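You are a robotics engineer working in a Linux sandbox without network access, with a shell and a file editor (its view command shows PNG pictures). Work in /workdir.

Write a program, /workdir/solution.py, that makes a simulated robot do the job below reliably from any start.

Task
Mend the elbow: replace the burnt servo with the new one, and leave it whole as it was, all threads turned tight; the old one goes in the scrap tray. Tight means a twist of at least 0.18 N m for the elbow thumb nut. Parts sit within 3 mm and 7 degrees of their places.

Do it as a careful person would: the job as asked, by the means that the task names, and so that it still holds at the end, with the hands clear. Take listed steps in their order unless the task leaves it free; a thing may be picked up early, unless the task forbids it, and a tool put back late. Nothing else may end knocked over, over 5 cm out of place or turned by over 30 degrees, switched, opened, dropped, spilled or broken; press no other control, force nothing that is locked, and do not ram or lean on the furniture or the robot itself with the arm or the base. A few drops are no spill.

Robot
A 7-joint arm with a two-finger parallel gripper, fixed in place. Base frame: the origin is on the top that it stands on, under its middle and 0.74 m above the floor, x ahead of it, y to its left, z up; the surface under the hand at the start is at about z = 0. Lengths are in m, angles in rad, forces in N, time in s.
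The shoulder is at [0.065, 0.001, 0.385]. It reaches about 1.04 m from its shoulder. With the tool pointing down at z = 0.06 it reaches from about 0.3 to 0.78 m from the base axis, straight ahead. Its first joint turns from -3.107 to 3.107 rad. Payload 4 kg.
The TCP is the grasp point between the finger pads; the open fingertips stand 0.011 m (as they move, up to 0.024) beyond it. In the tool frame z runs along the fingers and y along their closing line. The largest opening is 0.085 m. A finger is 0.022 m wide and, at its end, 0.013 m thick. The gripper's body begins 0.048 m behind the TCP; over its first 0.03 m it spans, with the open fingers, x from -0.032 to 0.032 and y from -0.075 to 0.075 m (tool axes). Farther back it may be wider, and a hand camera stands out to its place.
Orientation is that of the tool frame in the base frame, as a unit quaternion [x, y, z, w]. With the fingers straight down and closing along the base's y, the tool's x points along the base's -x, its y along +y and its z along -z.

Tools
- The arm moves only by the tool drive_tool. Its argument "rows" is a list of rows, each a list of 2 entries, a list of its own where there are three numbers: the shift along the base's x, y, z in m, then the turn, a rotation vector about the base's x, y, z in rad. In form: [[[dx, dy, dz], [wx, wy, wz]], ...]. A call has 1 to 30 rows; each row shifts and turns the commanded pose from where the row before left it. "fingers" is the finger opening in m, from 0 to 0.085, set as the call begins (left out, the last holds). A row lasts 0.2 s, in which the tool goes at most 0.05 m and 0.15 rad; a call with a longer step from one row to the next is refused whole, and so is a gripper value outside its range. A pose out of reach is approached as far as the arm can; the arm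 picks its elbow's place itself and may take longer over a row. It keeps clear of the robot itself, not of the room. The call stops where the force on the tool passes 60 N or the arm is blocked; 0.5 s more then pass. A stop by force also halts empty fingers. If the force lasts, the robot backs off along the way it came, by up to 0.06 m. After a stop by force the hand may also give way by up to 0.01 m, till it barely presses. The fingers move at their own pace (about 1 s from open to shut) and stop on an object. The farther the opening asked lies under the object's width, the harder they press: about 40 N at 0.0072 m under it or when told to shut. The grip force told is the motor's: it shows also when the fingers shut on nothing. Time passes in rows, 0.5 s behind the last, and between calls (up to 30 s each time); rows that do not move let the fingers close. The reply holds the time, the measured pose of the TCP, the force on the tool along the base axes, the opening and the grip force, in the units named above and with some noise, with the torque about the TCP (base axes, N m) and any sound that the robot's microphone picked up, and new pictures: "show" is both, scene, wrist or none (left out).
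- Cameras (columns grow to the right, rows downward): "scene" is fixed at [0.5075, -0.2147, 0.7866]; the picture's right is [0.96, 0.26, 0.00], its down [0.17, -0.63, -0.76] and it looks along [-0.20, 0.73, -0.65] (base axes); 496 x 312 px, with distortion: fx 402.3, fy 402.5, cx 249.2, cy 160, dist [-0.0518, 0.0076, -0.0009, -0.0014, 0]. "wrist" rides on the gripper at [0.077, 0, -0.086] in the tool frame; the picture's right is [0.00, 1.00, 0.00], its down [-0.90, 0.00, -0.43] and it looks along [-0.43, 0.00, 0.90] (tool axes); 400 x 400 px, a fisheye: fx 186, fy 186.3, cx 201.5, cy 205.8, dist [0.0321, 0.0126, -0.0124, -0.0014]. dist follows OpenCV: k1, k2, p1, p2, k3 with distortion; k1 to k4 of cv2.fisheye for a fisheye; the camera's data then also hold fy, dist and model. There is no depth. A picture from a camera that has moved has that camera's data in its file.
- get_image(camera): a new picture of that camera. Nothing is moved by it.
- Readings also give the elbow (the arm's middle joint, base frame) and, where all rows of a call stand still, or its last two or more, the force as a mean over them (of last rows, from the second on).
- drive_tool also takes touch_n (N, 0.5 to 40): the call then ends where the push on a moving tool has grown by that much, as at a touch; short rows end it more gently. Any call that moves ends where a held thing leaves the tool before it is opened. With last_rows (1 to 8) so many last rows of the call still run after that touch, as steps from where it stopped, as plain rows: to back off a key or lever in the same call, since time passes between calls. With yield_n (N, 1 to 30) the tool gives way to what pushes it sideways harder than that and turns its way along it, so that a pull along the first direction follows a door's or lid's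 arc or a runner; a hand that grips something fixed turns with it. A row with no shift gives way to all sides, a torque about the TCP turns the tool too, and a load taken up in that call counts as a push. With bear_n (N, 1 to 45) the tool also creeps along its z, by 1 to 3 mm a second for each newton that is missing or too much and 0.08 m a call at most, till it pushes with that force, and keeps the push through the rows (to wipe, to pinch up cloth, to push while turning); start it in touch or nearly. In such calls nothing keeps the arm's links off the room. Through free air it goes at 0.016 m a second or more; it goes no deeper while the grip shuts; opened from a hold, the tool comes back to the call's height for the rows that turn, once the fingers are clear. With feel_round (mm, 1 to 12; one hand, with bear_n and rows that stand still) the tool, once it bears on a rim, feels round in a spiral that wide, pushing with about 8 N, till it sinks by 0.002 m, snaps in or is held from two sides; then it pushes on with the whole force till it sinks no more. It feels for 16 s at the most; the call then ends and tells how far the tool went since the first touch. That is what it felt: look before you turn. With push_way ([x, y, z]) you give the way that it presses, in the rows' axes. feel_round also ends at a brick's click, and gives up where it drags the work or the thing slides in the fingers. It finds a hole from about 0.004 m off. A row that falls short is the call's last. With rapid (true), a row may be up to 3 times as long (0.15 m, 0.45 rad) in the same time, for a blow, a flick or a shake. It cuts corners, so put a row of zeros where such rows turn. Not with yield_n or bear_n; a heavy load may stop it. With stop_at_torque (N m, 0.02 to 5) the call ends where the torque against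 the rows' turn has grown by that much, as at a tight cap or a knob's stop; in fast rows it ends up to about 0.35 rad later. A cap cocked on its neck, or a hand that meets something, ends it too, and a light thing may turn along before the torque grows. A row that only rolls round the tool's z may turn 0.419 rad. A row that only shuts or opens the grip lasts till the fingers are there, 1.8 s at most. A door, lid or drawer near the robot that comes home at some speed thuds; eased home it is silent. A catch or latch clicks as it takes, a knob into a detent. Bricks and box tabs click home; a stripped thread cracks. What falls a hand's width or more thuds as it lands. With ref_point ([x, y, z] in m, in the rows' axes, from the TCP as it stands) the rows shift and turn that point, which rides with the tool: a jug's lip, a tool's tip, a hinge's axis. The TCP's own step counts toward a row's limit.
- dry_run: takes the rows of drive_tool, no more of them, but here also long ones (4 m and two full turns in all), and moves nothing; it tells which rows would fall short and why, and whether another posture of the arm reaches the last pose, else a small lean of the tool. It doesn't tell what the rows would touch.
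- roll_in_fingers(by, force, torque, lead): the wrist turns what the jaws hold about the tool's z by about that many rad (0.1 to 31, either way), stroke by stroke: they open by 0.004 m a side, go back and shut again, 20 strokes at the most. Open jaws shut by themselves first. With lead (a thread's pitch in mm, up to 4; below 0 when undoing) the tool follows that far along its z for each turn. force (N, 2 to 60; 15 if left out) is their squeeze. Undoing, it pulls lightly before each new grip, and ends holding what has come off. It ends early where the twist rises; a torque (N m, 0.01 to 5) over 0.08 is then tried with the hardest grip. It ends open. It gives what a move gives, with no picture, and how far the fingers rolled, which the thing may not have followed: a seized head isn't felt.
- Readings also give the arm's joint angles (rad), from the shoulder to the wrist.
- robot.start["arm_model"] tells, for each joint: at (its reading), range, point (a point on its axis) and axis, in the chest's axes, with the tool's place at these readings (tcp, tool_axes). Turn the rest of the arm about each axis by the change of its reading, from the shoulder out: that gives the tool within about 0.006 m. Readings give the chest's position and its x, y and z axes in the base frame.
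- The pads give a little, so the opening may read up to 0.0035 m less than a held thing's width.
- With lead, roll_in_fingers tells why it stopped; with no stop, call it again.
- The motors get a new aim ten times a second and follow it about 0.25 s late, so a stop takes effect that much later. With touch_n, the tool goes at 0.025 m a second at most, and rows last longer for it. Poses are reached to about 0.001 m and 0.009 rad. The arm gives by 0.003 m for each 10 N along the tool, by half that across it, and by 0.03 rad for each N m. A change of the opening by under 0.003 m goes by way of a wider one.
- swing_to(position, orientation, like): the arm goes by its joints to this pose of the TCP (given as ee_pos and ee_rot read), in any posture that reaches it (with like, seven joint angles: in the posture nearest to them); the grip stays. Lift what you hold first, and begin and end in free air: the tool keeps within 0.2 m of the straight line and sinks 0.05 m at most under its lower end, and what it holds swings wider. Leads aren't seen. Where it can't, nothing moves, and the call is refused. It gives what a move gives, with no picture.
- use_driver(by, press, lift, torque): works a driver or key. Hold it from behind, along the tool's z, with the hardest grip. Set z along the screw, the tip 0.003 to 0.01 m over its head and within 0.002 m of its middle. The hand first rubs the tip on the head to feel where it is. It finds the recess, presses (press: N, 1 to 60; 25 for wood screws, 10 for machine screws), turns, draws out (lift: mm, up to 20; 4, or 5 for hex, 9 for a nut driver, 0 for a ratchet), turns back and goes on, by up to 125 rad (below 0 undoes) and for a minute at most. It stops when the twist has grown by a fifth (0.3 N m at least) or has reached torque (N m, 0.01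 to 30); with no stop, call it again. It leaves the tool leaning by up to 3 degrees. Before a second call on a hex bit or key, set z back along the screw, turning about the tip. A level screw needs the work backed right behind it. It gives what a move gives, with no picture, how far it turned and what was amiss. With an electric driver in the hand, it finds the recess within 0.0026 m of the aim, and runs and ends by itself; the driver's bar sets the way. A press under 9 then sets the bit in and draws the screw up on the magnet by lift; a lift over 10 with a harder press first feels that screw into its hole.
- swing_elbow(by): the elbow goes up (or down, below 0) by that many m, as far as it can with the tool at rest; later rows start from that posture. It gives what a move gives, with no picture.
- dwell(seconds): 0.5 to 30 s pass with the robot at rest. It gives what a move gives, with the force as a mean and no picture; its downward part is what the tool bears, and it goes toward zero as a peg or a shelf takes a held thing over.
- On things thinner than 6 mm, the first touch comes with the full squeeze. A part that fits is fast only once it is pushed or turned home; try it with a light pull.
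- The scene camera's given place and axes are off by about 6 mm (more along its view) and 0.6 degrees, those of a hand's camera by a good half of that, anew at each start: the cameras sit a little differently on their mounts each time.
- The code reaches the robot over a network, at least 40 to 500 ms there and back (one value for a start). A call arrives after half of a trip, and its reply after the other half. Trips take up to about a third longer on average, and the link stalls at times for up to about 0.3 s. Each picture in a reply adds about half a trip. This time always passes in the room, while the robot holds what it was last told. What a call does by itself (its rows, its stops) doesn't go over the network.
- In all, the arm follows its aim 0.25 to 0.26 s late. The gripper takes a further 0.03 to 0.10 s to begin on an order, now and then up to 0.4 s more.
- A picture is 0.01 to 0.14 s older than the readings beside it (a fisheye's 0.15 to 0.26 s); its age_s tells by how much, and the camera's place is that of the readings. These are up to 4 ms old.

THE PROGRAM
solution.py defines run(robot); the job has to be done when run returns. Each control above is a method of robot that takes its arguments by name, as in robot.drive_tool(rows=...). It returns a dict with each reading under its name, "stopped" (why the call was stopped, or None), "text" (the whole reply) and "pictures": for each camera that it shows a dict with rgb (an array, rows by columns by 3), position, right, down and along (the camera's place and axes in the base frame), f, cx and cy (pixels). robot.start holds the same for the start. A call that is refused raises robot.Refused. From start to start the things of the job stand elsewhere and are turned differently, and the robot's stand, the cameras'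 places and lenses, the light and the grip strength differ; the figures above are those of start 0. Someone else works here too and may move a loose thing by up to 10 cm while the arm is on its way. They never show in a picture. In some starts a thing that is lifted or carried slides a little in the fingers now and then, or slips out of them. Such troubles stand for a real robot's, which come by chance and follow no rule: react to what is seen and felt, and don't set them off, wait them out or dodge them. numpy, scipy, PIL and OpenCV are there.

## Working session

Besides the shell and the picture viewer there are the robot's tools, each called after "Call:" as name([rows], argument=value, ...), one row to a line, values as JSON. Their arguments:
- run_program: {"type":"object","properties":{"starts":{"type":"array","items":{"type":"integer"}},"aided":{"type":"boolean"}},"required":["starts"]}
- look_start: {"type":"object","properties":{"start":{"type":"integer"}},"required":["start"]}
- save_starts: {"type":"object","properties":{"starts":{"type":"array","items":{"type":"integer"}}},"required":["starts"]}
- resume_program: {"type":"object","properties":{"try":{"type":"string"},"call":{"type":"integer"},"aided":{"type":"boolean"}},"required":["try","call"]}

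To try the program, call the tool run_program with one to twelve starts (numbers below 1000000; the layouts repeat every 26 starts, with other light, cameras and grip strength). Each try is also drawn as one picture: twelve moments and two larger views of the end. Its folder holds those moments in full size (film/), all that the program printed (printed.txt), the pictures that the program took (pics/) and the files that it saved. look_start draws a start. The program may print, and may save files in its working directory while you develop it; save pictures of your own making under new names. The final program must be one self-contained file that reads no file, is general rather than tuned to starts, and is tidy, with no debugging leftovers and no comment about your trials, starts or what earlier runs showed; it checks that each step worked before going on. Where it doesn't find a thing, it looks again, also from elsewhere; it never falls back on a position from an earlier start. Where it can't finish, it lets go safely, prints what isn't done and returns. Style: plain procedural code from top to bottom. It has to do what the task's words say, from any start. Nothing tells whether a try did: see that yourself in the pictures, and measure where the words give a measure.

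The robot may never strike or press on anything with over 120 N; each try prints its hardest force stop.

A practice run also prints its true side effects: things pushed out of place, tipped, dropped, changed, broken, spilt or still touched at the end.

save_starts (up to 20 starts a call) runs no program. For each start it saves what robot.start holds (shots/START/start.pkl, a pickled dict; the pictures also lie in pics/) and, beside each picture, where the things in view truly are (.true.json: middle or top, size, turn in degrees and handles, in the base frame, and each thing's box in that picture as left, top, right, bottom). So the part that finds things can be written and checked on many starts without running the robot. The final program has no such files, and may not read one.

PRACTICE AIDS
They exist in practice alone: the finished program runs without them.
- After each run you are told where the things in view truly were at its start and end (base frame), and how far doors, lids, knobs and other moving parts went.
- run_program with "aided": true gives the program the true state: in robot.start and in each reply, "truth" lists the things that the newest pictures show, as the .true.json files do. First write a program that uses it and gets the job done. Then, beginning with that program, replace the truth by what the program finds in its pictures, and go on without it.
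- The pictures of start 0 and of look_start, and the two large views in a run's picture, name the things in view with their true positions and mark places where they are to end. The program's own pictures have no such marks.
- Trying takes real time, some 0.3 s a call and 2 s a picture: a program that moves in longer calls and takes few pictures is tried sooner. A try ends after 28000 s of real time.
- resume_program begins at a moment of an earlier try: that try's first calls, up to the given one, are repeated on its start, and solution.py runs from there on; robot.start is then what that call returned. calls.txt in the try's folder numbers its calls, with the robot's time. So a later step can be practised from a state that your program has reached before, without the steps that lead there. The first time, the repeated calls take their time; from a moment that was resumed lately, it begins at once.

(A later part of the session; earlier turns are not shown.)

```bash
cd /workdir && cat dev/p3_move.py
```

```text
# ---------------------------------------------------------------- the bench

CELL = 0.0025
MAP_CORNER, MAP_SIZE = np.array([-0.65, -0.45]), (520, 360)
MAP_POINTS = at_height(MAP_CORNER + CELL * grid(*map(np.arange, MAP_SIZE)), 0)


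def cells_of(job, points):
    """The cells of the bench's map, which lies in the jig's frame, under some points, and the points' heights."""
    local = apply(inverse(job.jig), points)
    index = np.clip(np.round((local[..., :2] - MAP_CORNER) / CELL).astype(int), 0, np.array(MAP_SIZE) - 1)
    return index[..., 0], index[..., 1], local[..., 2]


def footprint(job, points):
    rows, columns, _ = cells_of(job, points)
    hull = cv2.convexHull(np.c_[columns, rows].astype(np.int32))
    return cv2.fillConvexPoly(np.zeros(MAP_SIZE, np.uint8), hull, 1) > 0


def depth_inside(mask):
    return CELL * cv2.distanceTransform(mask.astype(np.uint8), cv2.DIST_L2, 5)


def things(job, but=None):
    """The shapes and poses of all known things that stand on the bench."""
    known = [(JIG, job.jig), (TRAY_WALLS, job.tray)]
    known += [(part.shape, part.pose) for part in job.parts if part is not but and part is not job.held]
    return [(shape, pose) for shape, pose in known if pose is not None]


def largest_patch(mask, thinnest):
    patches, _ = ndimage.label(ndimage.binary_opening(mask, iterations=thinnest))
    return patches == 1 + np.argmax(np.bincount(patches.ravel(), minlength=2)[1:])


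def map_bench(job, views):
    """Map where the bench top is, and where something unknown stands on it."""
    wood, other = np.zeros(MAP_SIZE, bool), np.zeros(MAP_SIZE, bool)
    for view in views:
        open_view = np.ones_like(view.clear)
        for shape, pose in things(job):
            for piece in shape:
                paint(open_view, view, apply(pose, rims_of(piece)), 0)
        pixels = project(view, apply(job.jig, MAP_POINTS)).reshape(*MAP_SIZE, 2)
        seen = sample(view.clear * cv2.erode(open_view, np.ones((7, 7))), pixels) > 0.99
        is_wood = sample(largest_patch(view.clear * view.colours["wood"] > 0.5, 2).astype(np.float32), pixels) > 0.5
        wood |= seen & is_wood
        other |= seen & ~is_wood
    wood = largest_patch(wood, 3)
    top = footprint(job, apply(job.jig, MAP_POINTS[wood.ravel()]))
    unknown = ndimage.binary_opening(top & other & ~wood, iterations=2)
    unknown = ndimage.binary_fill_holes(ndimage.binary_closing(unknown, iterations=8))
    job.margin = depth_inside(top)
    job.unknown = np.where(unknown, np.minimum(0.1 + 0.025 * np.ceil(depth_inside(unknown) / 0.0125), 0.3), 0)


def height_map(job, known):
    heights = job.unknown.copy()
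    for shape, pose in known:
        for piece in [piece for piece in shape if piece.z1 > piece.z0]:
            rims = apply(pose, rims_of(piece))
            under = footprint(job, rims)
            heights[under] = np.maximum(heights[under], round(cells_of(job, rims)[2].max(), 3))
    return heights


def sinking(job, heights, poses, points):
    """For each pose, how far it has to rise till none of its points is under the heights of a map."""
    rows, columns, z = cells_of(job, apply_each(poses, points))
    return np.max(heights[rows, columns] - z, 1)


def room_among(job, known):
    """For each height that occurs, a map of the level distance to whatever stands higher; below 0 inside it."""
    heights = height_map(job, known)
    levels = np.unique(heights)
    gaps = [depth_inside(heights <= level) - depth_inside(heights > level) for level in levels]
    return levels, np.minimum(np.array(gaps) - CELL / 2, 0.1)


def clearance(job, room, poses, points):
    """For each pose, the least level gap between the points that ride on it and the room's things."""
    levels, gaps = room
    rows, columns, heights = cells_of(job, apply_each(np.reshape(poses, (-1, 4, 4)), points))
    return gaps[np.maximum(np.searchsorted(levels, heights, "right") - 1, 0), rows, columns].min(1)


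# ---------------------------------------------------------------- moving

FIRST_AXIS = np.array([0.06, 0.0, 0.0])
SHOULDER = np.array([0.065, 0.0, 0.385])
UPPER_ARM, LOWER_ARM, HAND_LENGTH = 0.421, 0.314, 0.31
ARM_LENGTH = 0.728
MOST_TWIST = 2.8
TRUST_IN_READING = 0.4
PAD = 0.015
LOOKOUT = 0.35
STILL = [[0, 0, 0], [0, 0, 0]]


def pointing_down(x=0.0, y=0.0, z=0.0, yaw=0.0, pitch=0.0):
    return frame(x, y, z, yaw, turn=(0, PI + pitch, 0))


def bearing(pose):
    return np.arctan2(pose[..., 1, 3], pose[..., 0, 3] - FIRST_AXIS[0])


def radius(pose):
    return np.hypot(pose[..., 1, 3], pose[..., 0, 3] - FIRST_AXIS[0])


def heading(tool):
    """The yaw that the tool has once its lean is taken out."""
    return np.arctan2(-tool[..., 0, 1] - tool[..., 1, 0], tool[..., 1, 1] - tool[..., 0, 0])


def plumb(tool):
    return pointing_down(*tool[:3, 3], heading(tool))


def twist(tool):
    """About what the last joint reads at this pose; at 0 the hand's camera is on the far side."""
    return wrap(heading(tool) - bearing(tool) + PI)


def hand_over(pose, z, turned=0.0, farthest=0.68):
    """A pose of the hand at a height over a thing, or as near to that as the arm comes with ease."""
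    way, out = bearing(pose), np.clip(radius(pose), 0.33, farthest)
    return pointing_down(FIRST_AXIS[0] + out * np.cos(way), out * np.sin(way), z, way - PI + turned)


def within_reach(tool, pivot=(0, 0, PAD)):
    """The pose, leant outward about the pivot as far as the arm's length demands."""
    about = frame(*apply(tool, pivot), yaw=bearing(tool))
    for lean in np.arange(0, 0.8, 0.004):
        leant = about @ frame(turn=(0, -lean, 0)) @ inverse(about) @ tool
        if np.linalg.norm(apply(leant, [0, 0, -HAND_LENGTH]) - SHOULDER) < ARM_LENGTH:
            break
    return leant


def leans(tools):
    return tools[..., 2, 2] > -0.94


def at_ease(job, tools):
    """Which poses the arm takes with its elbow on top, its wrist over known ground, and no joint near an end."""
    wrists = tools @ frame(z=-HAND_LENGTH)
    length = np.linalg.norm(wrists[:, :3, 3] - SHOULDER, axis=1, keepdims=True)
    line = (wrists[:, :3, 3] - SHOULDER) / length
    side = np.cross(UP, line) / np.linalg.norm(line[:, :2], axis=1, keepdims=True)
    dip = np.arccos(np.clip((LOWER_ARM ** 2 + length ** 2 - UPPER_ARM ** 2) / (2 * LOWER_ARM * length), -1, 1))
    lower_arm = np.cos(dip) * line + np.sin(dip) * np.cross(side, line)
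    x, y, z = np.einsum("ni,nij->jn", lower_arm, tools[:, :3, :3])
    bent = (np.sum(np.cross(lower_arm, tools[:, :3, 2]) * side, 1) > 0.15) & (abs(np.arctan2(y, x)) < 2.6)
    in_line = abs(np.sum(tools[:, :3, 2] * side, 1)) < 0.06
    known = (job.margin[cells_of(job, wrists[:, :3, 3])[:2]] > 0.06) | (radius(wrists) < radius(tools) + 0.03)
    in_reach = (radius(wrists) > 0.26) & (length[:, 0] < ARM_LENGTH - 0.02) & (z > -0.3) & (abs(twist(tools)) < 2.6)
    return (bent | in_line) & known & in_reach


def path(start, goal, joint, step):
    """Poses from start to goal, round the robot's base and turning the way that the last joint allows."""
    swing = wrap(bearing(goal) - bearing(start))
    spin = twist(goal) - joint - wrap(twist(start) - joint)
    spin = wrap(spin) if abs(wrap(spin)) < 0.3 else spin
    lean0, lean1 = (turn_between(plumb(pose), pose) for pose in (start, goal))
    length = distance(start, goal) * (1.6 if abs(swing) > 1 else 1)
    count = int(max(length / step, (abs(spin + swing) + np.linalg.norm(lean1 - lean0)) / 0.13)) + 1
    poses = []
    for share in np.linspace(0, 1, count + 1):
        pose = frame(turn=lean0 + share * (lean1 - lean0)) @ pointing_down(yaw=heading(start) + share * (spin + swing))
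        pose[:3, 3] = start[:3, 3] + share * (goal[:3, 3] - start[:3, 3])
        if abs(swing) > 1:
            way, out = bearing(start) + share * swing, radius(start) + share * (radius(goal) - radius(start))
            pose[:2, 3] = FIRST_AXIS[0] + out * np.cos(way), out * np.sin(way)
        poses.append(pose)
    return poses


def rows_along(poses):
    return [[(b[:3, 3] - a[:3, 3]).tolist(), turn_between(a, b).tolist()] for a, b in zip(poses, poses[1:])]


def last_joint(job):
    return job.reply["joint angles"][6]


def take_reply(job, reply):
    """Note a reply after which the arm's aim is wherever the tool stands."""
    job.reply, job.aim = reply, tool_pose(reply)


def move(job, goal, step=0.045, **options):
    """Drive the tool to the goal; False if it was stopped or fell short."""
    goal = within_reach(goal, job.grip[:3, 3] if job.held else (0, 0, PAD))
    rows = rows_along(path(job.aim, goal, last_joint(job), step))
    for first in range(0, len(rows), 30):
        take_reply(job, job.robot.drive_tool(rows=rows[first:first + 30], **options))
        if job.reply["stopped"]:
            return False
    if distance(job.aim, goal) > 0.008 or angle(job.aim, goal) > 0.05:
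        return False
    job.aim = frame(*TRUST_IN_READING * (job.aim[:3, 3] - goal[:3, 3])) @ goal
    return True


def stops(start, goal):
    """The poses between which the hand goes across; it leans far only on the spot."""
    return [start, *[plumb(pose) for pose in (start, goal) if leans(pose)], goal]


def route(job, goal, z, step):
    """Poses along the way across to the goal, at a height."""
    poses = [within_reach(at_level(pose, z)) for pose in stops(job.aim, goal)]
    return [pose for a, b in zip(poses, poses[1:]) for pose in path(a, b, last_joint(job), step)]


def can_reach(job, tool):
    """Whether the arm can come over this pose and go down to it."""
    poses = route(job, tool, max(job.aim[2, 3], tool[2, 3] + 0.06), 1)
    poses = [job.aim, *poses[1:-1:3], poses[-1], tool]
    return "would fall short" not in job.robot.dry_run(rows=rows_along(poses))["text"]


def set_fingers(job, opening):
    job.reply = job.robot.drive_tool(rows=[STILL], fingers=opening)


def holds(job):
    return abs(job.reply["gripper_width"] - job.width + 0.001) < 0.004


def at_level(pose, z):
    return raised(pose, z - pose[2, 3])


def rise(job, z):
    """Go straight up to a height, unless the tool is there already."""
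    return job.aim[2, 3] > z - 0.001 or move(job, at_level(job.aim, z))


def lift_out(job):
    """Draw the held part gently off what it stands on. False if it is left behind."""
    lifted = move(job, raised(job.aim, job.held.lead + 0.004), step=0.003, touch_n=15)
    if holds(job) and not lifted:
        raise RuntimeError(f"the {job.held.name} doesn't come free")
    return lifted


def lift_elbow(job):
    """Bring the arm's elbow back on top; it drifts sideways while the hand turns."""
    plane = frame(*FIRST_AXIS, yaw=bearing(job.aim @ frame(z=-HAND_LENGTH)))
    if abs(apply(inverse(plane), job.reply["elbow"])[1]) > 0.1:
        take_reply(job, job.robot.swing_elbow(by=0.3))


def cross(job, goal):
    for pose in stops(job.aim, goal)[1:]:
        if not move(job, pose):
            return False
        if pose is not goal or not job.held:
            lift_elbow(job)
    return True


def passing_height(job, goal):
    """The least height at which the hand and what it holds pass over all things on their way to the goal."""
    points = points_on(hand_shape(job.reply["gripper_width"]) + WRIST)
    if job.held:
        points = np.vstack([points, apply(job.grip, points_on(job.held.shape))])
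    heights = cv2.dilate(height_map(job, things(job)), cv2.getStructuringElement(cv2.MORPH_ELLIPSE, (11, 11)))
    z = max(min(job.aim[2, 3], LOOKOUT), goal[2, 3])
    for _ in range(2):
        z += max(sinking(job, heights, np.array(route(job, goal, z, 0.015)), points).max() + 0.018, 0)
    return max(min(z, LOOKOUT), goal[2, 3])


def travel(job, goal):
    """Go up, across and down to the goal, feeling for anything in the way over the last stretch."""
    z = passing_height(job, goal)
    if job.held and z > job.aim[2, 3] + 0.01 and not lift_out(job):
        return False
    if not (rise(job, z) and cross(job, at_level(goal, z))):
        return False
    if z > goal[2, 3] + 0.055 and not move(job, raised(goal, 0.04)):
        return False
    return z < goal[2, 3] + 0.001 or move(job, goal, step=0.02, touch_n=4)


def look(job):
    job.reply = job.robot.drive_tool(rows=[STILL], show="wrist")
    return view_of(job.reply, "wrist", job.mount, holding=job.held is not None)
```

```bash
cd /workdir && cat dev/p4_find.py
```

```text
# ---------------------------------------------------------------- finding things

def seat_of(job, part):
    return job.jig @ frame(*part.seat)


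def on_seat(job, part, height):
    """Whether the part is in line with its seat and at most so far over it."""
    if part.pose is None:
        return False
    x, y, z = (inverse(seat_of(job, part)) @ part.pose)[:3, 3]
    turned = 0 if part.screwed else angle(seat_of(job, part), part.pose)
    return np.hypot(x, y) < 0.0025 and -0.005 < z < height and turned < 0.06


def has_fallen(part):
    return part.pose is not None and tilt(part.pose) > 0.1


def middle_of(part):
    return apply(part.pose, part.middle)


def on_bench(job, part):
    return part.pose is not None and not has_fallen(part) and cells_of(job, part.pose[:3, 3])[2] < 0.005


def colour_inside(views, shape, pose):
    """How much of the shape's own colour shows just inside the rim of its top."""
    body = shape[0]
    points = apply(pose, at_height(body.outline - 0.003 * body.normals, body.z1 - 0.002))
    pixels = [(view, project(view, points)) for view in views]
    return (sum(sample(view.clear * view.colours[body.colour], at).sum() for view, at in pixels)
            / max(sum(sample(view.clear, at).sum() for view, at in pixels), 0.3 * len(points)))


def measure(job, part, views, pose):
    """The part's exact pose near the given one, and the share of its edges that the pictures bear out."""
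    others, colour = things(job, but=part), part.shape[0].colour
    if tilt(pose) > 0.1:
        leeway = [0.003, 0.003, 0.001, 0.03, 0.03, 0.08]
        pose, share, _ = fit(views, part.in_full, pose, leeway, frame(*apply(pose, part.middle)), others)
        return pose, share * (colour_inside(views, part.shape, pose) > 0.4)
    engaged = distance(pose, seat_of(job, part)) < 0.012
    leeway = [0.0005, 0.0005, 0.003, 0.01, 0.01, 0.04] if engaged else [0.003, 0.003, 0, 0, 0, 0.08]
    pose, share, _ = fit(views, part.shape, pose, leeway, others=others)
    if len(part.alike) > 1:
        turned = [pose @ frame(yaw=yaw) for yaw in part.alike]
        tint = [sum(sample(view.colours[colour], project(view, apply(each, part.marks))).mean() for view in views)
                for each in turned]
        if np.min(tint) < tint[np.argmin(np.abs(part.alike))] - 0.2 * len(views):
            pose, share, _ = fit(views, part.shape, turned[np.argmin(tint)], leeway, others=others)
    if part.shape is HORN:
        pose = by_pins(views[-1], pose)
    return pose, share * (colour_inside(views, part.shape, pose) > 0.4)


def confirm(job, part, views, pose=None, least=0.43):
    """Whether the pictures show the part about at its last pose, or at the given one; if so, note it exactly."""
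    pose, share = measure(job, part, views, part.pose if pose is None else pose)
    if share > least:
        part.pose = pose
    return share > least


def places_for(job, part, views, highest):
    """Where the part may lie: in plain sight on the bench or on a thing up to some height, where its colour shows."""
    heights = height_map(job, things(job, but=part))
    if part.pose is None:
        heights[(job.unknown > 0) & (job.unknown < 0.16)] = 0
    usable = (np.indices(MAP_SIZE) % 2 == 0).all(0) & (job.margin > 0) & (heights < highest)
    places = apply(job.jig, (MAP_POINTS + heights.reshape(-1, 1) * UP)[usable.ravel()])
    for other in job.parts:
        both_dark = {part.shape[0].colour, other.shape[0].colour} <= {"dark", "scorched"}
        if both_dark and other is not part and other.pose is not None:
            places = places[np.linalg.norm(places - middle_of(other), axis=1) > 0.5 * other.size[0] + 0.008]
    places = places[showing(views, part.shape[0].colour, places + part.middle[2] * UP)]
    tops, in_sight = places[:, None] + part.shape[0].z1 * UP, np.zeros(len(places), bool)
    for view in views:
        rays = tops + np.linspace(0, 1, 80)[:, None] * (camera_pose(view)[:3, 3] - tops)
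        rows, columns, z = cells_of(job, rays)
        in_sight |= np.all(z > heights[rows, columns], 1)
    return places[in_sight]


def search(job, part, views):
    """Whether the pictures show the part standing upright somewhere; if so, note the likeliest pose."""
    places, finds = places_for(job, part, views, 0.03), []
    turns = [0] if part.round else np.arange(0, 2 * PI, PI / 15)
    was = 0 if part.pose is None else yaw_of(part.pose)
    for _ in range(4):
        pose, score = best_match(views, part.shape, spread(places, yaws(was + np.array(turns))))
        if score < 0.5:
            break
        places = places[np.linalg.norm(places - pose[:3, 3], axis=1) > 0.015]
        if part.shape is BRIDGE and abs(wrap(yaw_of(pose) - was)) > PI / 2:
            pose = pose @ frame(yaw=PI)
        pose, share = measure(job, part, views, pose)
        score = np.mean([agreement([view], part.shape, pose[None]) for view in views])
        if share > 0.55:
            finds.append((share + score - (0 if part.pose is None else distance(pose, part.pose)), pose))
    if finds:
        part.pose = max(finds, key=lambda find: find[0])[1]
    return bool(finds)


def lookouts(job, near):
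    """Poses of the hand from which to search: over the given pose first, then along the whole bench."""
    close = hand_over(near, 0.22)
    room = clearance(job, room_among(job, things(job)), raised(close, -0.03), points_on(hand_shape(0.085)))[0]
    yield close if room > 0.02 else hand_over(near, LOOKOUT)
    for pose in (near, job.jig, job.jig @ frame(-0.25, -0.05), job.jig @ frame(0.3, -0.05)):
        for turned in (0, PI / 2, -PI / 2):
            yield hand_over(pose, LOOKOUT, turned, farthest=0.6)


def centred(part):
    return shifted(part.shape, *-part.middle)


def postures(part, count):
    """Poses of the part's middle as it lies on any of its sides, turned to some count of directions."""
    sides = [frame(z=part.size[2] / 2)]
    sides += [frame(z=part.size[1 - k] / 2, turn=PI / 2 * np.eye(3)[k]) for k in (0, 1) if part.size[1 - k] < 0.06]
    return np.concatenate([yaws(np.arange(count) * PI / count) @ side for side in sides])


def glimpse(job, part, view, ruled_out):
    """The pose of the part's middle that best explains a picture, whichever way up it lies, or None."""
    places = places_for(job, part, [view], 0.098)
    for place in ruled_out:
        places = places[np.linalg.norm(places[:, :2] - place[:2], axis=1) > 0.025]
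    pose, score = best_match([view], centred(part), spread(places, postures(part, 6 if part.size.max() < 0.06 else 18)))
    return pose if score > 0.45 else None


def look_round(job, place):
    """Pictures of a place from three sides, from as close as the things there allow."""
    heights, views = cv2.dilate(height_map(job, things(job)), np.ones((13, 13))), []
    for turned in np.sign(last_joint(job) + 1e-6) * np.array([2.1, 0, -2.1]):
        tool = within_reach(hand_over(frame(*place), place[2] + 0.11, turned, 1) @ frame(0.04), (-0.04, 0, 0.11))
        tool = raised(tool, max(sinking(job, heights, tool[None], points_on(hand_shape(0.085)))[0] + 0.025, 0))
        if travel(job, tool):
            views.append(look(job))
    return views


def climb(job, part, views, middles, heights=None):
    """Better poses of the part's middle by ever smaller shifts and turns; given a map of heights, lying flat on it."""
    random, shape, count = np.random.default_rng(0), centred(part), len(middles)
    for step in np.geomspace(0.012, 0.001, 14):
        shifts, turns = random.normal(0, step, (2, count, 70, 3)) * random.random((2, count, 70, 1))
        turns *= max(2 / part.size.max(), 30) * (np.ones(3) if heights is None else UP)
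        trials = np.repeat(middles, 70, 0)
        trials[:, :3, :3] = Rotation.from_rotvec(turns.reshape(-1, 3)).as_matrix() @ trials[:, :3, :3]
        trials[:, :3, 3] += shifts.reshape(-1, 3)
        trials[::70] = middles
        if heights is not None:
            trials[:, 2, 3] += sinking(job, heights, trials, points_on(shape))
        scores = agreement(views, shape, trials, -0.001).reshape(count, 70)
        middles = trials[70 * np.arange(count) + np.argmax(scores, 1)]
    return middles[np.argsort(-scores.max(1))]


def marks_seen(views, part, pose):
    """Above 0 if metal shows where the part's pins would be seen at this pose, below 0 if none does."""
    points, total = apply(pose, part.marks - 0.002 * UP), 0
    for view in views if len(points) else []:
        pixels = project(view, points)
        seen = sample(view.clear, pixels) * ~hidden(points, camera_pose(view)[:3, 3], [(part.shape[:1], pose)])
        total += np.mean(seen * (sample(cv2.dilate(view.colours[part.metal], np.ones((2, 2))), pixels) - 0.3))
    return total / len(views)


def overlap(points, known):
    """How deep some points lie in the bench or in one of the known things."""
    deepest = 0
    for shape, pose in known:
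        local = apply(inverse(pose), points)
        for piece in shape:
            depths = [depth_in(piece, local), piece.z1 - local[:, 2], local[:, 2] - piece.z0]
            deepest = max(deepest, np.min(depths, 0).max())
    return deepest


def likelihood(job, part, views, pose):
    """The part's exact pose near the given one, whichever way up, and how much speaks for it: about 1 to 2 if true."""
    others, body = things(job, but=part), points_on(part.shape)
    leeway = [0.003, 0.003, 0.002, 0.05, 0.05, 0.1]
    pose, share, _ = fit(views, part.in_full, pose, leeway, frame(*apply(pose, part.middle)), others)
    afloat = -sinking(job, height_map(job, others), pose[None], body)[0]
    sunk = max(-cells_of(job, apply(pose, body))[2].min(), overlap(apply(pose, body), others))
    score = 1.4 * share + 0.6 * agreement(views, part.shape, pose[None], -0.001)[0] + marks_seen(views, part, pose)
    score -= min(40 * max(afloat, 0), 0.3) + 100 * max(sunk - 0.0015, 0)
    job.last = share, agreement(views, part.shape, pose[None], -0.001)[0], afloat * 1000, sunk * 1000
    return pose, score + 0.1 * (abs(pose[2, :3]).max() > 0.995) - 0.02 * tilt(pose)


def is_blue(views, part, pose):
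    points = apply(pose, at_height(part.shape[0].outline, part.middle[2] / 2))
    return max(sample(view.colours["blue"], project(view, points)).mean() for view in views) > 0.1


def pose_from(job, part, views, guess):
    """The part's pose, whichever way up it lies, from pictures taken round a guess; None if it isn't there."""
    heights = cv2.erode(height_map(job, things(job, but=part)) * (job.unknown == 0), np.ones((3, 3)))
    seeds = frame(*guess[:2, 3], guess[2, 3] - part.size.min() / 2, yaw_of(guess)) @ postures(part, 4)
    flat = [climb(job, part, views, side, heights)[0] for side in np.split(seeds, len(seeds) // 4)]
    results = []
    for middle, flip in product([*flat, *climb(job, part, views, seeds)[:3]], PI * np.eye(4, 3)):
        turned = [middle @ frame(turn=flip) @ frame(*-part.middle) @ frame(yaw=yaw) for yaw in part.alike]
        results.append(likelihood(job, part, views, max(turned, key=lambda pose: marks_seen(views, part, pose))))
    for pose, _ in sorted(results, key=lambda result: -result[1])[:4]:
        results += [likelihood(job, part, views, frame(*0.005 * way) @ pose) for way in NORMALS[::4]]
    pose, score = max(results, key=lambda result: result[1])
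    job.debug = [(s, 0, 0, 0, p) for p, s in results]
    colour = np.mean([agreement([view], part.shape, pose[None], -0.001) for view in views])
    if score < 1.1 or colour < 0.43 or part.metal == "brass" and is_blue(views, part, pose) != (part.shape is SERVO):
        return None
    if tilt(pose) > 0.1:
        return pose
    level = frame(*pose[:3, 3], yaw_of(pose))
    sunk = sinking(job, heights, level[None], points_on(part.shape))[0]
    return measure(job, part, views, raised(level, sunk if abs(sunk) < 0.003 else 0))[0]


def find(job, part):
    """Find a part that is not where it was thought to be, and see how it lies."""
    was, ruled_out = part.pose, []
    for tool in lookouts(job, job.jig if was is None else was):
        if not travel(job, tool):
            continue
        view = look(job)
        fell_back = was is not None and distance(was, seat_of(job, part)) < 0.06
        if fell_back and confirm(job, part, [view], seat_of(job, part), 0.6):
            return
        for _ in range(2):
            guess = glimpse(job, part, view, ruled_out)
            if guess is None:
                break
            part.pose = guess @ frame(*-part.middle)
            views = look_round(job, guess[:3, 3])
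            part.pose = pose_from(job, part, views, guess) if views else None
            if part.pose is not None:
                return
            part.pose = was
            ruled_out.append(guess[:3, 3])
    part.pose = None
    raise RuntimeError(f"the {part.name} is nowhere to be seen")


def relocate(job, part):
    """See where a part stands that the hand has just left."""
    views = [look(job)]
    if has_fallen(part) or not (confirm(job, part, views) or search(job, part, views)):
        find(job, part)


def sight_tray(job, views):
    """Whether the pictures show the tray; if so, note its pose."""
    places = apply(job.jig, grid(np.arange(-0.7, 0.7, 0.008), np.arange(-0.5, 0.5, 0.008), [0]))
    places = places[showing(views, "red", places + 0.02 * UP)]
    pose, score = best_match(views, TRAY, spread(places, yaws(np.arange(0, PI, PI / 15))), slack=0.005)
    if score > 0.45:
        guesses = [pose] if job.tray is None else [pose, job.tray]
        fits = [fit(views, TRAY, guess, [0.004, 0.004, 0, 0, 0, 0.06]) for guess in guesses]
        job.tray = max(fits, key=lambda result: result[1])[0]
    return score > 0.45


def find_tray(job):
    for tool in lookouts(job, job.jig if job.tray is None else job.tray):
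        if travel(job, tool) and sight_tray(job, [look(job)]):
            return
    raise RuntimeError("the scrap tray is nowhere to be seen")


def sight_elbow(views, whole):
    """The jig's rough pose and how sure it is, from the orange forearm and what lies around it."""
    places = grid(np.arange(-0.9, 1, 0.008), np.arange(-0.95, 0.95, 0.008), [0])
    places = places[showing(views, "orange", places + 0.08 * UP)]
    pose, score = best_match(views, shifted(whole, -0.065, 0, 0), spread(places, yaws(np.arange(0, 2 * PI, PI / 18))))
    return (None, 0) if pose is None else (pose @ frame(-0.065), score)


def calibrate(job, views, whole):
    """Fit the jig's pose and the error of the hand camera's mount to pictures taken at several yaws."""
    leeway = [0.005, 0.005, 0.0007, 0.002, 0.002, 0.03, 0.004, 0.004, 0.006, 0.008, 0.008, 0.008]
    job.jig, share, job.mount = fit(views, whole, job.jig, leeway, radii=(5, 4, 3, 2, 1.5, 1.5))
    for view in views:
        view.mount = job.mount
    return share > 0.6


def views_from(job, tools):
    return [look(job) for tool in tools if move(job, tool)]


def find_elbow(job, whole):
    """Find the elbow with the fixed camera or by looking around, and return pictures of it from above."""
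    if not rise(job, LOOKOUT + 0.01):
        raise RuntimeError("the hand can't rise")
    first = bearing(job.aim)
    for swing in (0, 0, 0.6, -0.6, 1.2, -1.2, 1.8, -1.8):
        job.reply = job.robot.drive_tool(rows=[STILL], show="both")
        sights = [sight_elbow([view_of(job.reply, camera, job.mount)], whole) for camera in ("scene", "wrist")]
        for pose, score in sorted(sights, key=lambda sight: -sight[1]):
            if score > 0.2:
                turns = np.sign(last_joint(job) + 1e-6) * np.array([PI / 2, 0, -PI / 2])
                views = views_from(job, [hand_over(pose, LOOKOUT, turned, farthest=0.62) for turned in turns])
                job.jig, score = sight_elbow(views, whole)
                if len(views) > 1 and score > 0.25 and calibrate(job, views, whole):
                    return views, turns[::-1]
        move(job, hand_over(frame(*FIRST_AXIS, yaw=first + swing) @ frame(0.45), LOOKOUT + 0.01))
    raise RuntimeError("the elbow is nowhere to be seen")


def survey(job):
    """Find the elbow, the tray and the new servo, and map the bench."""
    *fitted, new_servo = job.parts
    whole = JIG + [piece for part in fitted for piece in shifted(part.shape, *part.seat)]
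    set_fingers(job, 0.085)
    high, turns = find_elbow(job, whole)
    tools = [hand_over(job.jig, z, turned, farthest=0.7) for z, turned in zip((0.17, 0.2, 0.16), turns)]
    close = views_from(job, tools)
    if not calibrate(job, high + close, whole):
        raise RuntimeError("the elbow doesn't look as the leaflet shows it")
    for part in fitted:
        part.pose, part.fitted = seat_of(job, part), True
    map_bench(job, high + close)
    if not sight_tray(job, high):
        find_tray(job)
    if not search(job, new_servo, high):
        find(job, new_servo)
    map_bench(job, high + close)
```

```bash
cd /workdir && sed -n 1,330p dev/p5_job.py
```

```text
# ---------------------------------------------------------------- choosing grips and places

SLACK = 0.017
TRIES = 12
LEANS = np.array([frame(turn=(roll, 0, 0)) @ pointing_down(pitch=pitch)
                  for roll, pitch in grid(np.linspace(-0.7, 0.7, 15), np.linspace(-1.2, 1.2, 25))])
NUDGES = [(0, 0), (0.0012, 0), (-0.0012, 0), (0, 0.0012), (0, -0.0012)]


def seat_tool(job, part, grip):
    """The tool's pose that puts a part, held so, on its seat; a nut may be turned any way."""
    turns = np.arange(0, 2 * PI, PI / 12) if part.screwed else [0]
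    return min((seat_of(job, part) @ frame(yaw=yaw) @ inverse(grip) for yaw in turns), key=lambda t: abs(twist(t)))


def suits_seat(job, part, grip, width, room):
    """Whether the hand, holding the part so, can bring it to its seat and open there."""
    tool = seat_tool(job, part, grip)
    return (abs(twist(tool)) < MOST_TWIST and tool[2, 2] < -0.99
            and clearance(job, room, tool, points_on(hand_shape(width + SLACK / 2)))[0] > 0)


def fits_round(job, room, tool, opening):
    """Whether the open fingers have room at this pose, and haven't been stopped on the way to it before."""
    blocked = any(distance(tool, old) < 0.008 and abs(tool[:3, 1] @ old[:3, 1]) > 0.95 for old in job.blocked)
    return not blocked and clearance(job, room, tool, points_on(hand_shape(opening)[:2]))[0] > 0


def upright_grips(job, part):
    """The ways to grip a part where it stands: a cost, its pose in the tool frame, its width, the opening."""
    room, options = room_among(job, things(job, but=part)), []
    for (yaw, width), spot, pitch, slack in product(part.grips, part.spots, (0, -0.3, 0.3), (SLACK, SLACK / 2)):
        height = part.rise - PAD + 0.011 * abs(pitch)
        tool = within_reach(part.pose @ pointing_down(*spot, height, yaw, pitch) @ frame(z=-PAD))
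        grip = inverse(tool) @ part.pose
        gap = clearance(job, room, tool, points_on(hand_shape(width + slack)))[0]
        cost = 30 * max(0.02 - gap, 0) + 2 * abs(pitch) + 4 * abs(grip[1, 2]) + 15 * np.hypot(*spot)
        cost += 0.1 * abs(twist(tool)) + 0.1 * abs(twist(seat_tool(job, part, grip))) + 0.4 * (slack < SLACK)
        cost += 0 if suits_seat(job, part, grip, width, room) else 1
        square = abs(twist(tool)) < MOST_TWIST and abs(grip[1, 2]) < 0.17
        if square and gap > -0.015 and fits_round(job, room, tool, width + slack):
            options.append((cost, grip, width, width + slack))
    return options


def best_lean(part, grip, hand):
    """The lean of the tool that sets a part, held so, down as nearly upright as the bench leaves the hand room for."""
    ups = LEANS[:, 2, :3].T
    drop = np.min(apply(grip, points_on(part.shape)) @ ups, 0) - np.min(hand @ ups, 0)
    cost = tilt(LEANS @ grip) + 0.45 * (PI - tilt(LEANS)) ** 2 + 30 * np.maximum(drop, 0) + 9 * (drop > 0.01)
    return LEANS[np.argmin(cost)], cost.min()


def fallen_grips(job, part):
    """The ways to grip a part that has fallen over; those that let the hand turn it farthest up cost least."""
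    room, body, options = room_among(job, things(job, but=part)), part.shape[0], []
    skin = np.vstack([at_height(piece.outline, z) for piece in part.shape if piece.colour
                      for z in np.linspace(piece.z0, piece.z1, 9)])
    floor = apply(part.pose, points_on(part.shape))[:, 2].min()
    uphill = np.arctan2(part.pose[2, 1], part.pose[2, 0]) if part.round else 0
    ways = [part.pose[:3, :3] @ way for way in (UP, -UP, *(frame(yaw=uphill + yaw)[:3, 1] for yaw, _ in part.grips))]
    for way, spot in product([way for way in ways if abs(way[2]) < 0.72], part.spots):
        upright = pointing_down(*apply(part.pose, [*spot, (body.z0 + body.z1) / 2]), np.arctan2(-way[0], way[1]))
        x, y, _ = apply(inverse(upright) @ part.pose, skin).T
        width = 2 * np.max(abs(y[abs(x) < 0.015]))
        fingers, hand = points_on(hand_shape(width)[:2]), points_on(hand_shape(width + SLACK) + WRIST)
        for pitch, lift in product(np.linspace(-0.6, 0.6, 13), (0, 0.006, 0.012)):
            tool = upright @ frame(turn=(0, pitch, 0)) @ frame(z=-PAD)
            tool = raised(tool, lift + max(floor + 0.003 - apply(tool, np.vstack([fingers, hand]))[:, 2].min(), 0))
            grip = inverse(tool) @ part.pose
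            x, y, z = apply(grip, skin).T
            between = y[(abs(x) < 0.009) & (z < finger_reach(width) - 0.002)]
            gap = clearance(job, room, tool, hand)[0]
            if (len(between) > 5 and np.ptp(between) > width - 0.005 and gap > -0.012 and at_ease(job, tool[None])[0]
                    and fits_round(job, room, tool, width + SLACK)):
                cost = best_lean(part, grip, hand)[1] + 0.45 * pitch ** 2 + 0.3 * abs(way[2]) + 0.05 * abs(twist(tool))
                cost += 20 * max(0.01 - gap, 0) + (gap < 0) + 2 * np.hypot(*spot) + 10 * lift
                cost += 40 * (width - np.ptp(between))
                options.append((cost, grip, np.ptp(between), width + SLACK))
    return options


def spots_for(job, posture):
    """Poses of the held part all over the bench; a hand that leans for it does so in the plane of the arm."""
    tool = posture @ inverse(job.grip)
    if not leans(tool):
        places = grid(np.arange(-0.45, 0.45, 0.015), np.arange(-0.3, 0.3, 0.01), [0])
        turns = heading(job.aim) - heading(job.jig @ tool) + np.arange(8) * PI / 4
        return job.jig @ spread(places, yaws(turns) @ posture)
    turns = yaws(np.array([0, PI]) - np.arctan2(tool[1, 2], tool[0, 2])) @ frame(*-tool[:2, 3]) @ posture
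    ahead = spread(grid(np.arange(0.3, 0.7, 0.01), [0], [0]), turns)
    planes = frame(*FIRST_AXIS) @ yaws(bearing(job.jig) + np.arange(-1, 1, 0.02))
    return np.concatenate(planes[:, None] @ ahead)


def free_spot(job, posture, extra):
    """A pose on the bare bench where the held part can be set down in a posture, with room for some extra points.

    It lies close by, with room all round, and the way to it leads over the jig as little as may be.
    """
    part, here = job.held, job.aim @ job.grip
    known, new_servo = things(job), job.parts[-1]
    if part is not new_servo and on_bench(job, new_servo):
        known.append(([solid(disc(45), 0, 44)], new_servo.pose))
    room = room_among(job, known)
    hand = apply(inverse(job.grip), points_on(hand_shape(job.width + SLACK) + WRIST))
    points = np.vstack([points_on(part.shape), hand, extra])
    spots = spots_for(job, posture)
    tools = spots @ inverse(job.grip)
    usable = (radius(tools) > 0.29) & at_ease(job, tools)
    spots, tools = spots[usable], tools[usable]
    lowest = points[apply(posture, points)[:, 2] < 0.016]
    margin = job.margin[cells_of(job, apply_each(spots, lowest[::3]))[:2]].min(1)
    spots, tools, margin = spots[margin > 0.01], tools[margin > 0.01], margin[margin > 0.01]
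    gap = np.concatenate([clearance(job, room, some, points) for some in np.array_split(spots, 10)])
    ways = spots[:, :3, 3] - here[:3, 3]
    over_jig = sum(depth_in(JIG[0], apply(inverse(job.jig), here[:3, 3] + share * ways)) > -0.01
                   for share in np.linspace(0, 1, 20)) / 20
    spins = abs(twist(tools) - last_joint(job))
    cost = np.linalg.norm(ways[:, :2], axis=1) * (1 + 2 * over_jig) + 0.1 * spins
    cost += 20 * np.maximum(0.03 - gap, 0) + 3 * np.maximum(0.35 - radius(tools), 0)
    cost += 8 * np.maximum(0.045 - margin, 0) + np.maximum(0.15 - margin, 0)
    for k in np.argsort(cost)[:200:10]:
        if gap[k] > 0.004 and can_reach(job, tools[k]):
            return spots[k]
    raise RuntimeError(f"there is no room on the bench for the {part.name}")


# ---------------------------------------------------------------- handling parts

def fit_in_hand(job, view, grip, leeway):
    pose, share, _ = fit([view], job.held.shape, view.tool @ grip, leeway, axes=view.tool @ frame(z=PAD))
    return inverse(view.tool) @ (by_pins(view, pose) if job.held.shape is HORN else pose), share


def watch(job):
    """Measure how the held part lies in the fingers. False if it has slid, or is gone."""
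    if not holds(job):
        return False
    view, before = look(job), job.grip
    sag = 0.04 if len(job.held.shape[0].outline) > 100 else 0.008
    job.grip, share = fit_in_hand(job, view, before, [0.0003, 0.001, 0.002, 0.015, sag, 0.05])
    slides = [frame(*shift) for shift in grid([-0.007, 0, 0.007], [0], [-0.009, -0.003, 0.003, 0.009])]
    slides += [frame(z=0.02, turn=(0, pitch, 0)) @ frame(z=-0.02) for pitch in (-0.4, -0.25, -0.1, 0.1, 0.25, 0.4)]
    slid, best = max((fit_in_hand(job, view, slide @ before, [0.003, 0.001, 0.003, 0.015, 0.06, 0.05])
                      for slide in slides), key=lambda result: result[1])
    if best > share + 0.15:
        job.grip = slid
    return max(share, best) > 0.45 and distance(job.grip, before) < 0.003 and angle(job.grip, before) < 0.1


def let_go(job):
    """Open the fingers and draw the hand back from the part."""
    part, job.held = job.held, None
    part.pose = tool_pose(job.reply) @ job.grip
    set_fingers(job, job.width + SLACK)
    move(job, job.aim @ frame(z=-0.05), step=0.012)


def note_loss(job):
    """The held part has left the fingers: find where it has come to rest."""
    part, job.held = job.held, None
    part.pose = tool_pose(job.reply) @ job.grip
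    rise(job, max(job.aim[2, 3], 0.16))
    set_fingers(job, 0.07)
    find(job, part)


def roll(job, **how):
    take_reply(job, job.robot.roll_in_fingers(**how))
    return job.reply["text"]


def unscrew(job):
    """Turn the nut between the fingers off its stud; False if it isn't held in the end."""
    return any("come off" in roll(job, by=-31, force=25, torque=0.6, lead=-1) for _ in range(5))


def tighten(job):
    """Run the nut down its stud and give it a last firm turn; False if the twist never rises."""
    if not any("rose to the torque" in roll(job, by=31, force=15, torque=0.25, lead=1) for _ in range(4)):
        return False
    roll(job, by=1, force=15, torque=0.33, lead=1)
    return True


def way_out(job, part):
    """The level shift that brings a part farthest into the open."""
    room, body = room_among(job, things(job, but=part)), points_on(part.shape) + 0.002 * UP
    ways = np.array([[frame(*length * way) @ part.pose for length in (0.01, 0.02, 0.035)] for way in NORMALS])
    margins = np.minimum(job.margin[cells_of(job, ways[..., :3, 3])[:2]] - 0.02, 0.2 - abs(radius(ways) - 0.5))
    gaps = np.minimum(clearance(job, room, ways, body).reshape(margins.shape), margins)
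    return ways[np.argmax(gaps.sum(1)), -1] @ inverse(part.pose)


def drag(job, part, shift):
    """Press on a part with the shut fingers and slide it over the bench."""
    room, hand, tip = room_among(job, things(job, but=part)), points_on(hand_shape(0)), finger_reach(0)
    body, presses = apply(part.pose, np.vstack([rims_of(piece) for piece in part.shape])), []
    for spot, yaw in product(part.spots[np.hypot(*part.spots.T) < 0.03], ANGLES):
        place = apply(part.pose, [*spot, part.shape[0].z1 / 2])[:2]
        top = body[np.linalg.norm(body[:, :2] - place, axis=1) < 0.024, 2].max()
        tool = within_reach(pointing_down(*place, top + tip, yaw), (0, 0, tip))
        gap = clearance(job, room, [tool, shift @ tool], hand).min()
        if abs(twist(tool)) < MOST_TWIST and gap > 0:
            presses.append((max(0.01 - gap, 0) + 0.1 * np.hypot(*spot) + top + 0.001 * abs(twist(tool)), tool))
    presses.sort(key=lambda press: press[0])
    tool = next((tool for _, tool in presses if can_reach(job, tool)), None)
    set_fingers(job, 0)
    if tool is None or on_seat(job, part, part.lead) or not travel(job, raised(tool, 0.015)):
        raise RuntimeError(f"the {part.name} is out of the hand's reach")
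    move(job, raised(tool, -0.008), step=0.002, touch_n=3)
    move(job, shift @ job.aim, step=0.002, bear_n=6)
    move(job, raised(job.aim, 0.06), step=0.02)
    set_fingers(job, 0.06)
    part.pose = shift @ part.pose
    relocate(job, part)


def close_in(job, part):
    """Bring the open fingers round the part, looking at it on the way. False if they don't get there."""
    options = (fallen_grips if has_fallen(part) else upright_grips)(job, part)
    options = sorted(options, key=lambda option: option[0])[:40]
    option = next((option for option in options if can_reach(job, part.pose @ inverse(option[1]))), None)
    if option is None:
        drag(job, part, way_out(job, part))
        return False
    _, job.grip, job.width, opening = option
    set_fingers(job, opening)
    views = []
    for height in (0.06, 0):
        was, tool = part.pose, raised(part.pose @ inverse(job.grip), height)
        if height:
            arrived = travel(job, tool)
        else:
            arrived = move(job, tool, step=0.004, touch_n=4) or distance(job.aim, tool) < 0.003
        views.append(look(job))
        seen = confirm(job, part, views[-1:]) or height > 0 and not has_fallen(part) and search(job, part, views)
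        unmoved = seen and distance(was, part.pose) < (0.015 if height else 0.004) and angle(was, part.pose) < 0.3
        if not (arrived and unmoved):
            if unmoved and not on_seat(job, part, part.lead):
                job.blocked.append(raised(tool, -height))
            rise(job, tool[2, 3] + 0.06)
            if not seen:
                find(job, part)
            return False
    return confirm(job, part, views)


def grasp(job, part):
    """Grip the part, unscrewing it if need be; stand it up instead if it has fallen over. True if it is held."""
    if part.pose is None:
        find(job, part)
    if not close_in(job, part):
        return False
    job.grip, part.fitted = inverse(tool_pose(job.reply)) @ part.pose, False
    threaded = part.screwed and on_seat(job, part, part.lead)
    if threaded and not unscrew(job):
        rise(job, job.aim[2, 3] + 0.06)
        return False
    set_fingers(job, 0)
    job.held = part
    if not holds(job):
        job.blocked += [] if on_seat(job, part, part.lead) else [job.aim]
        let_go(job)
        return False
    if has_fallen(part):
        put_down(job)
        return False
    leeway = [0.0003, 0.0015, 0.003 if threaded else 0.001, 0.02, 0.01, 0.08]
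    job.grip, _ = fit_in_hand(job, look(job), job.grip, leeway)
    return True


def landing(job):
    """The posture in which the held part can be set on the bench, and the turn by which it then drops upright."""
    if not leans(job.grip):
        return np.eye(4), np.eye(4)
    body, hand = points_on(job.held.shape), points_on(hand_shape(job.width + SLACK) + WRIST)
    posture = best_lean(job.held, job.grip, hand)[0] @ job.grip
    posture[:3, 3] = 0
    posture[2, 3] = -apply(posture, np.vstack([body, apply(inverse(job.grip), hand)]))[:, 2].min()
    foot, axis = min(apply(posture, body), key=lambda point: point[2]), np.cross(posture[:3, 2], UP)
    drop = turned_about(foot, axis / max(np.linalg.norm(axis), 1e-6) * tilt(posture))
    return posture, inverse(posture) @ drop @ posture


def put_down(job):
    """Set the held part on the bare bench, as nearly upright as the hand can turn it, and see how it stands."""
    part, (yaw, width), upright = job.held, job.held.grips[0], not leans(job.grip)
    posture, drop = landing(job)
    tool = inverse(job.grip) if part.screwed and upright else pointing_down(z=part.rise, yaw=yaw)
    needs = apply(drop, np.vstack([points_on(part.shape), apply(tool, points_on(hand_shape(width + SLACK)[:-1]))]))
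    for _ in range(TRIES):
        if not holds(job):
            return note_loss(job)
        spot = free_spot(job, posture, needs)
        if travel(job, raised(spot @ inverse(job.grip), 0.025)):
            if upright:
                watch(job)
            tool = spot @ inverse(job.grip)
            if holds(job):
                move(job, raised(tool, -0.012), step=0.002, touch_n=2.5)
            if holds(job) and job.aim[2, 3] < tool[2, 3] + 0.012:
                let_go(job)
                part.pose = spot @ drop
                return relocate(job, part) if upright else find(job, part)
        if holds(job):
            job.unknown[footprint(job, apply(spot, points_on(part.shape)))] = 0.1
    raise RuntimeError(f"the {part.name} can't be set down")


def insert(job):
    """Lower the held part onto its seat. False if it has slid in the fingers or doesn't go in."""
    part = job.held
    rest = 0.0078 if part.screwed else 0.002
    if not (suits_seat(job, part, job.grip, job.width, room_among(job, things(job)))
            and travel(job, raised(seat_tool(job, part, job.grip), part.lead + 0.012))):
        return False
    for nudge in NUDGES:
        if not watch(job):
            return False
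        tool = seat_tool(job, part, job.grip) @ frame(*nudge)
        for height in (0.007, 0.003):
            move(job, raised(tool, part.lead + height), step=0.003, touch_n=4)
        lowest = job.aim[2, 3]
        for force in (4, 8):
            move(job, raised(tool, -0.005), step=0.001, touch_n=force)
```

```bash
cd /workdir && sed -n 331,800p dev/p5_job.py; cat dev/extra.py; cat dev/build.sh
```

```text
            lowest = min(lowest, job.aim[2, 3])
        if not holds(job):
            return False
        if lowest < tool[2, 3] + rest:
            return True
        move(job, raised(job.aim, tool[2, 3] + part.lead + 0.012 - job.aim[2, 3]), step=0.003, touch_n=15)
    return False


# ---------------------------------------------------------------- the steps of the job

def take_off(job, part):
    """Take a part off the jig and leave it on the bench."""
    for _ in range(TRIES):
        if not on_bench(job, part) and grasp(job, part):
            put_down(job)
        if on_bench(job, part):
            return
    raise RuntimeError(f"the {part.name} doesn't come off")


def in_tray(job, part):
    if part.pose is None or job.tray is None:
        return False
    return np.all(np.abs(apply(inverse(job.tray), middle_of(part))) < [0.06, 0.045, 0.035])


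def tray_tool(job):
    """The tool's pose that sets the held part in the middle of the tray, the fingers along its long side."""
    tools = [job.tray @ frame(z=0.004, yaw=yaw) @ inverse(job.grip) for yaw in np.arange(4) * PI / 2]
    tools = [tool for tool in tools if abs(tool[:3, 1] @ job.tray[:3, 0]) > 0.7]
    return within_reach(min(tools, key=lambda tool: abs(twist(tool))), job.grip[:3, 3])


def lay_in_tray(job):
    """Set the held part down in the tray, after seeing from close by that the tray still stands there."""
    part = job.held
    for _ in range(TRIES):
        was = job.tray
        arrived = travel(job, raised(tray_tool(job), 0.07))
        if not holds(job):
            return note_loss(job)
        view = look(job)
        paint(view.clear, view, apply(view.tool @ job.grip, points_on(part.shape)), 0)
        if not sight_tray(job, [view]):
            find_tray(job)
        elif arrived and distance(was, job.tray) < 0.02:
            tool = tray_tool(job)
            move(job, raised(tool, 0.05))
            move(job, raised(tool, -0.015), step=0.003, touch_n=2.5)
            if job.aim[2, 3] < tool[2, 3] + 0.02:
                let_go(job)
                views = [look(job)]
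                return sight_tray(job, views) and (confirm(job, part, views) or search(job, part, views))
    raise RuntimeError("the scrap tray can't be reached")


def scrap(job, part):
    """Take the burnt servo out and leave it in the tray."""
    for _ in range(TRIES):
        if not in_tray(job, part) and grasp(job, part):
            lay_in_tray(job)
        if in_tray(job, part):
            return
    raise RuntimeError(f"the {part.name} doesn't get into the tray")


def fit_on_seat(job):
    """Set the held part on its seat, turn it tight if it is a nut, and see that it sits well."""
    part = job.held
    if not insert(job):
        return put_down(job)
    tight = not part.screwed or tighten(job)
    let_go(job)
    views = [look(job)]
    if not (confirm(job, part, views, seat_of(job, part)) or confirm(job, part, views)):
        find(job, part)
    part.fitted = tight and on_seat(job, part, 0.002)


def put_on(job, part):
    """Take a part from the bench and fit it."""
    for _ in range(TRIES):
        if not part.fitted and grasp(job, part):
            fit_on_seat(job)
        if part.fitted:
            return
    raise RuntimeError(f"the {part.name} doesn't go onto its seat")


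def check_tray(job, part):
    """See that the burnt servo still lies in the tray, and put it back if not."""
    find_tray(job)
    if not confirm(job, part, [look(job)]):
        find(job, part)
    scrap(job, part)


def strip(job, parts):
    """Take the parts off in turn. One that falls out of sight or reach is fetched when the others are off."""
    for part in parts:
        try:
            take_off(job, part)
        except RuntimeError:
            if job.held or on_seat(job, part, part.lead):
                raise
    for part in parts:
        take_off(job, part)


def mend(job):
    """Do what is still to be done of the job."""
    *nuts, bridge, forearm, horn, burnt_servo, new_servo = job.parts
    if not all(part.fitted for part in (*nuts, new_servo)):
        strip(job, [*nuts, bridge, forearm, horn])
    scrap(job, burnt_servo)
    for part in (new_servo, horn, forearm, bridge, *nuts):
        put_on(job, part)
    check_tray(job, burnt_servo)


def stand_back(job):
    """Leave the hand open and empty, well over the bench."""
    if job.held and holds(job):
        try:
            put_down(job)
        except (RuntimeError, job.robot.Refused):
            if job.held:
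                move(job, at_level(job.aim, 0), step=0.004, touch_n=3)
    if job.held:
        let_go(job)
    rise(job, 0.25)


def report(job, trouble):
    *upper, burnt_servo, new_servo = job.parts
    undone = [] if in_tray(job, burnt_servo) else ["put the burnt servo in the scrap tray"]
    undone += [f"fit the {part.name}" for part in (new_servo, *upper[::-1]) if not part.fitted]
    print(f"Stopped, as {trouble}. Not done: {'; '.join(undone) or 'the last look into the tray'}.")


def run(robot):
    job = SimpleNamespace(robot=robot, parts=new_parts(), mount=np.zeros(6), jig=None, tray=None, held=None, blocked=[])
    take_reply(job, robot.start)
    try:
        survey(job)
        try:
            mend(job)
        except (RuntimeError, robot.Refused) as trouble:
            print(f"Going over it once more, as {trouble}.")
            stand_back(job)
            mend(job)
        print("Done: the new servo is in, both nuts are tight, and the burnt servo is in the tray.")
    except (RuntimeError, robot.Refused) as trouble:
        report(job, trouble)
    stand_back(job)
# practice only: now and then open the fingers in the middle of a carry, to exercise the recovery
_move, _D = move, SimpleNamespace(rng=None, count={})
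def move(job, goal, step=0.045, **options):
    if job.held and not options and holds(job) and job.aim[2, 3] > 0.085:
        _D.rng = _D.rng or np.random.default_rng(int(abs(job.jig[0, 3]) * 1e8))
        name = job.held.name
        chance = (0.12 if job.held.screwed else 0.5 if "servo" in name else 0.25) * 0.3 ** _D.count.get(name, 0)
        if _D.rng.random() < chance and sum(_D.count.values()) < 5:
            _D.count[name] = _D.count.get(name, 0) + 1
            rows = rows_along(path(job.aim, within_reach(goal, job.grip[:3, 3]), last_joint(job), step))
            k = _D.rng.integers(0, min(len(rows), 29) + 1)
            _log("DROP", name)
            if k: job.robot.drive_tool(rows=rows[:k])
            job.robot.drive_tool(rows=(rows[k:k + 2] + [STILL])[:2], fingers=min(job.width + 0.02, 0.085))
            take_reply(job, job.robot.drive_tool(rows=[STILL], fingers=0))
            return False
    return _move(job, goal, step, **options)
#!/bin/bash
# build.sh [dev] [extra.py]
cd /workdir; cat dev/p[0-9]_*.py > solution.py
if [ "$1" = dev ]; then [ -n "$2" ] && cat $2 >> solution.py; cat dev/wrap.py >> solution.py; fi
python3 -c "import ast;ast.parse(open('solution.py').read())" && wc -l solution.py
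```

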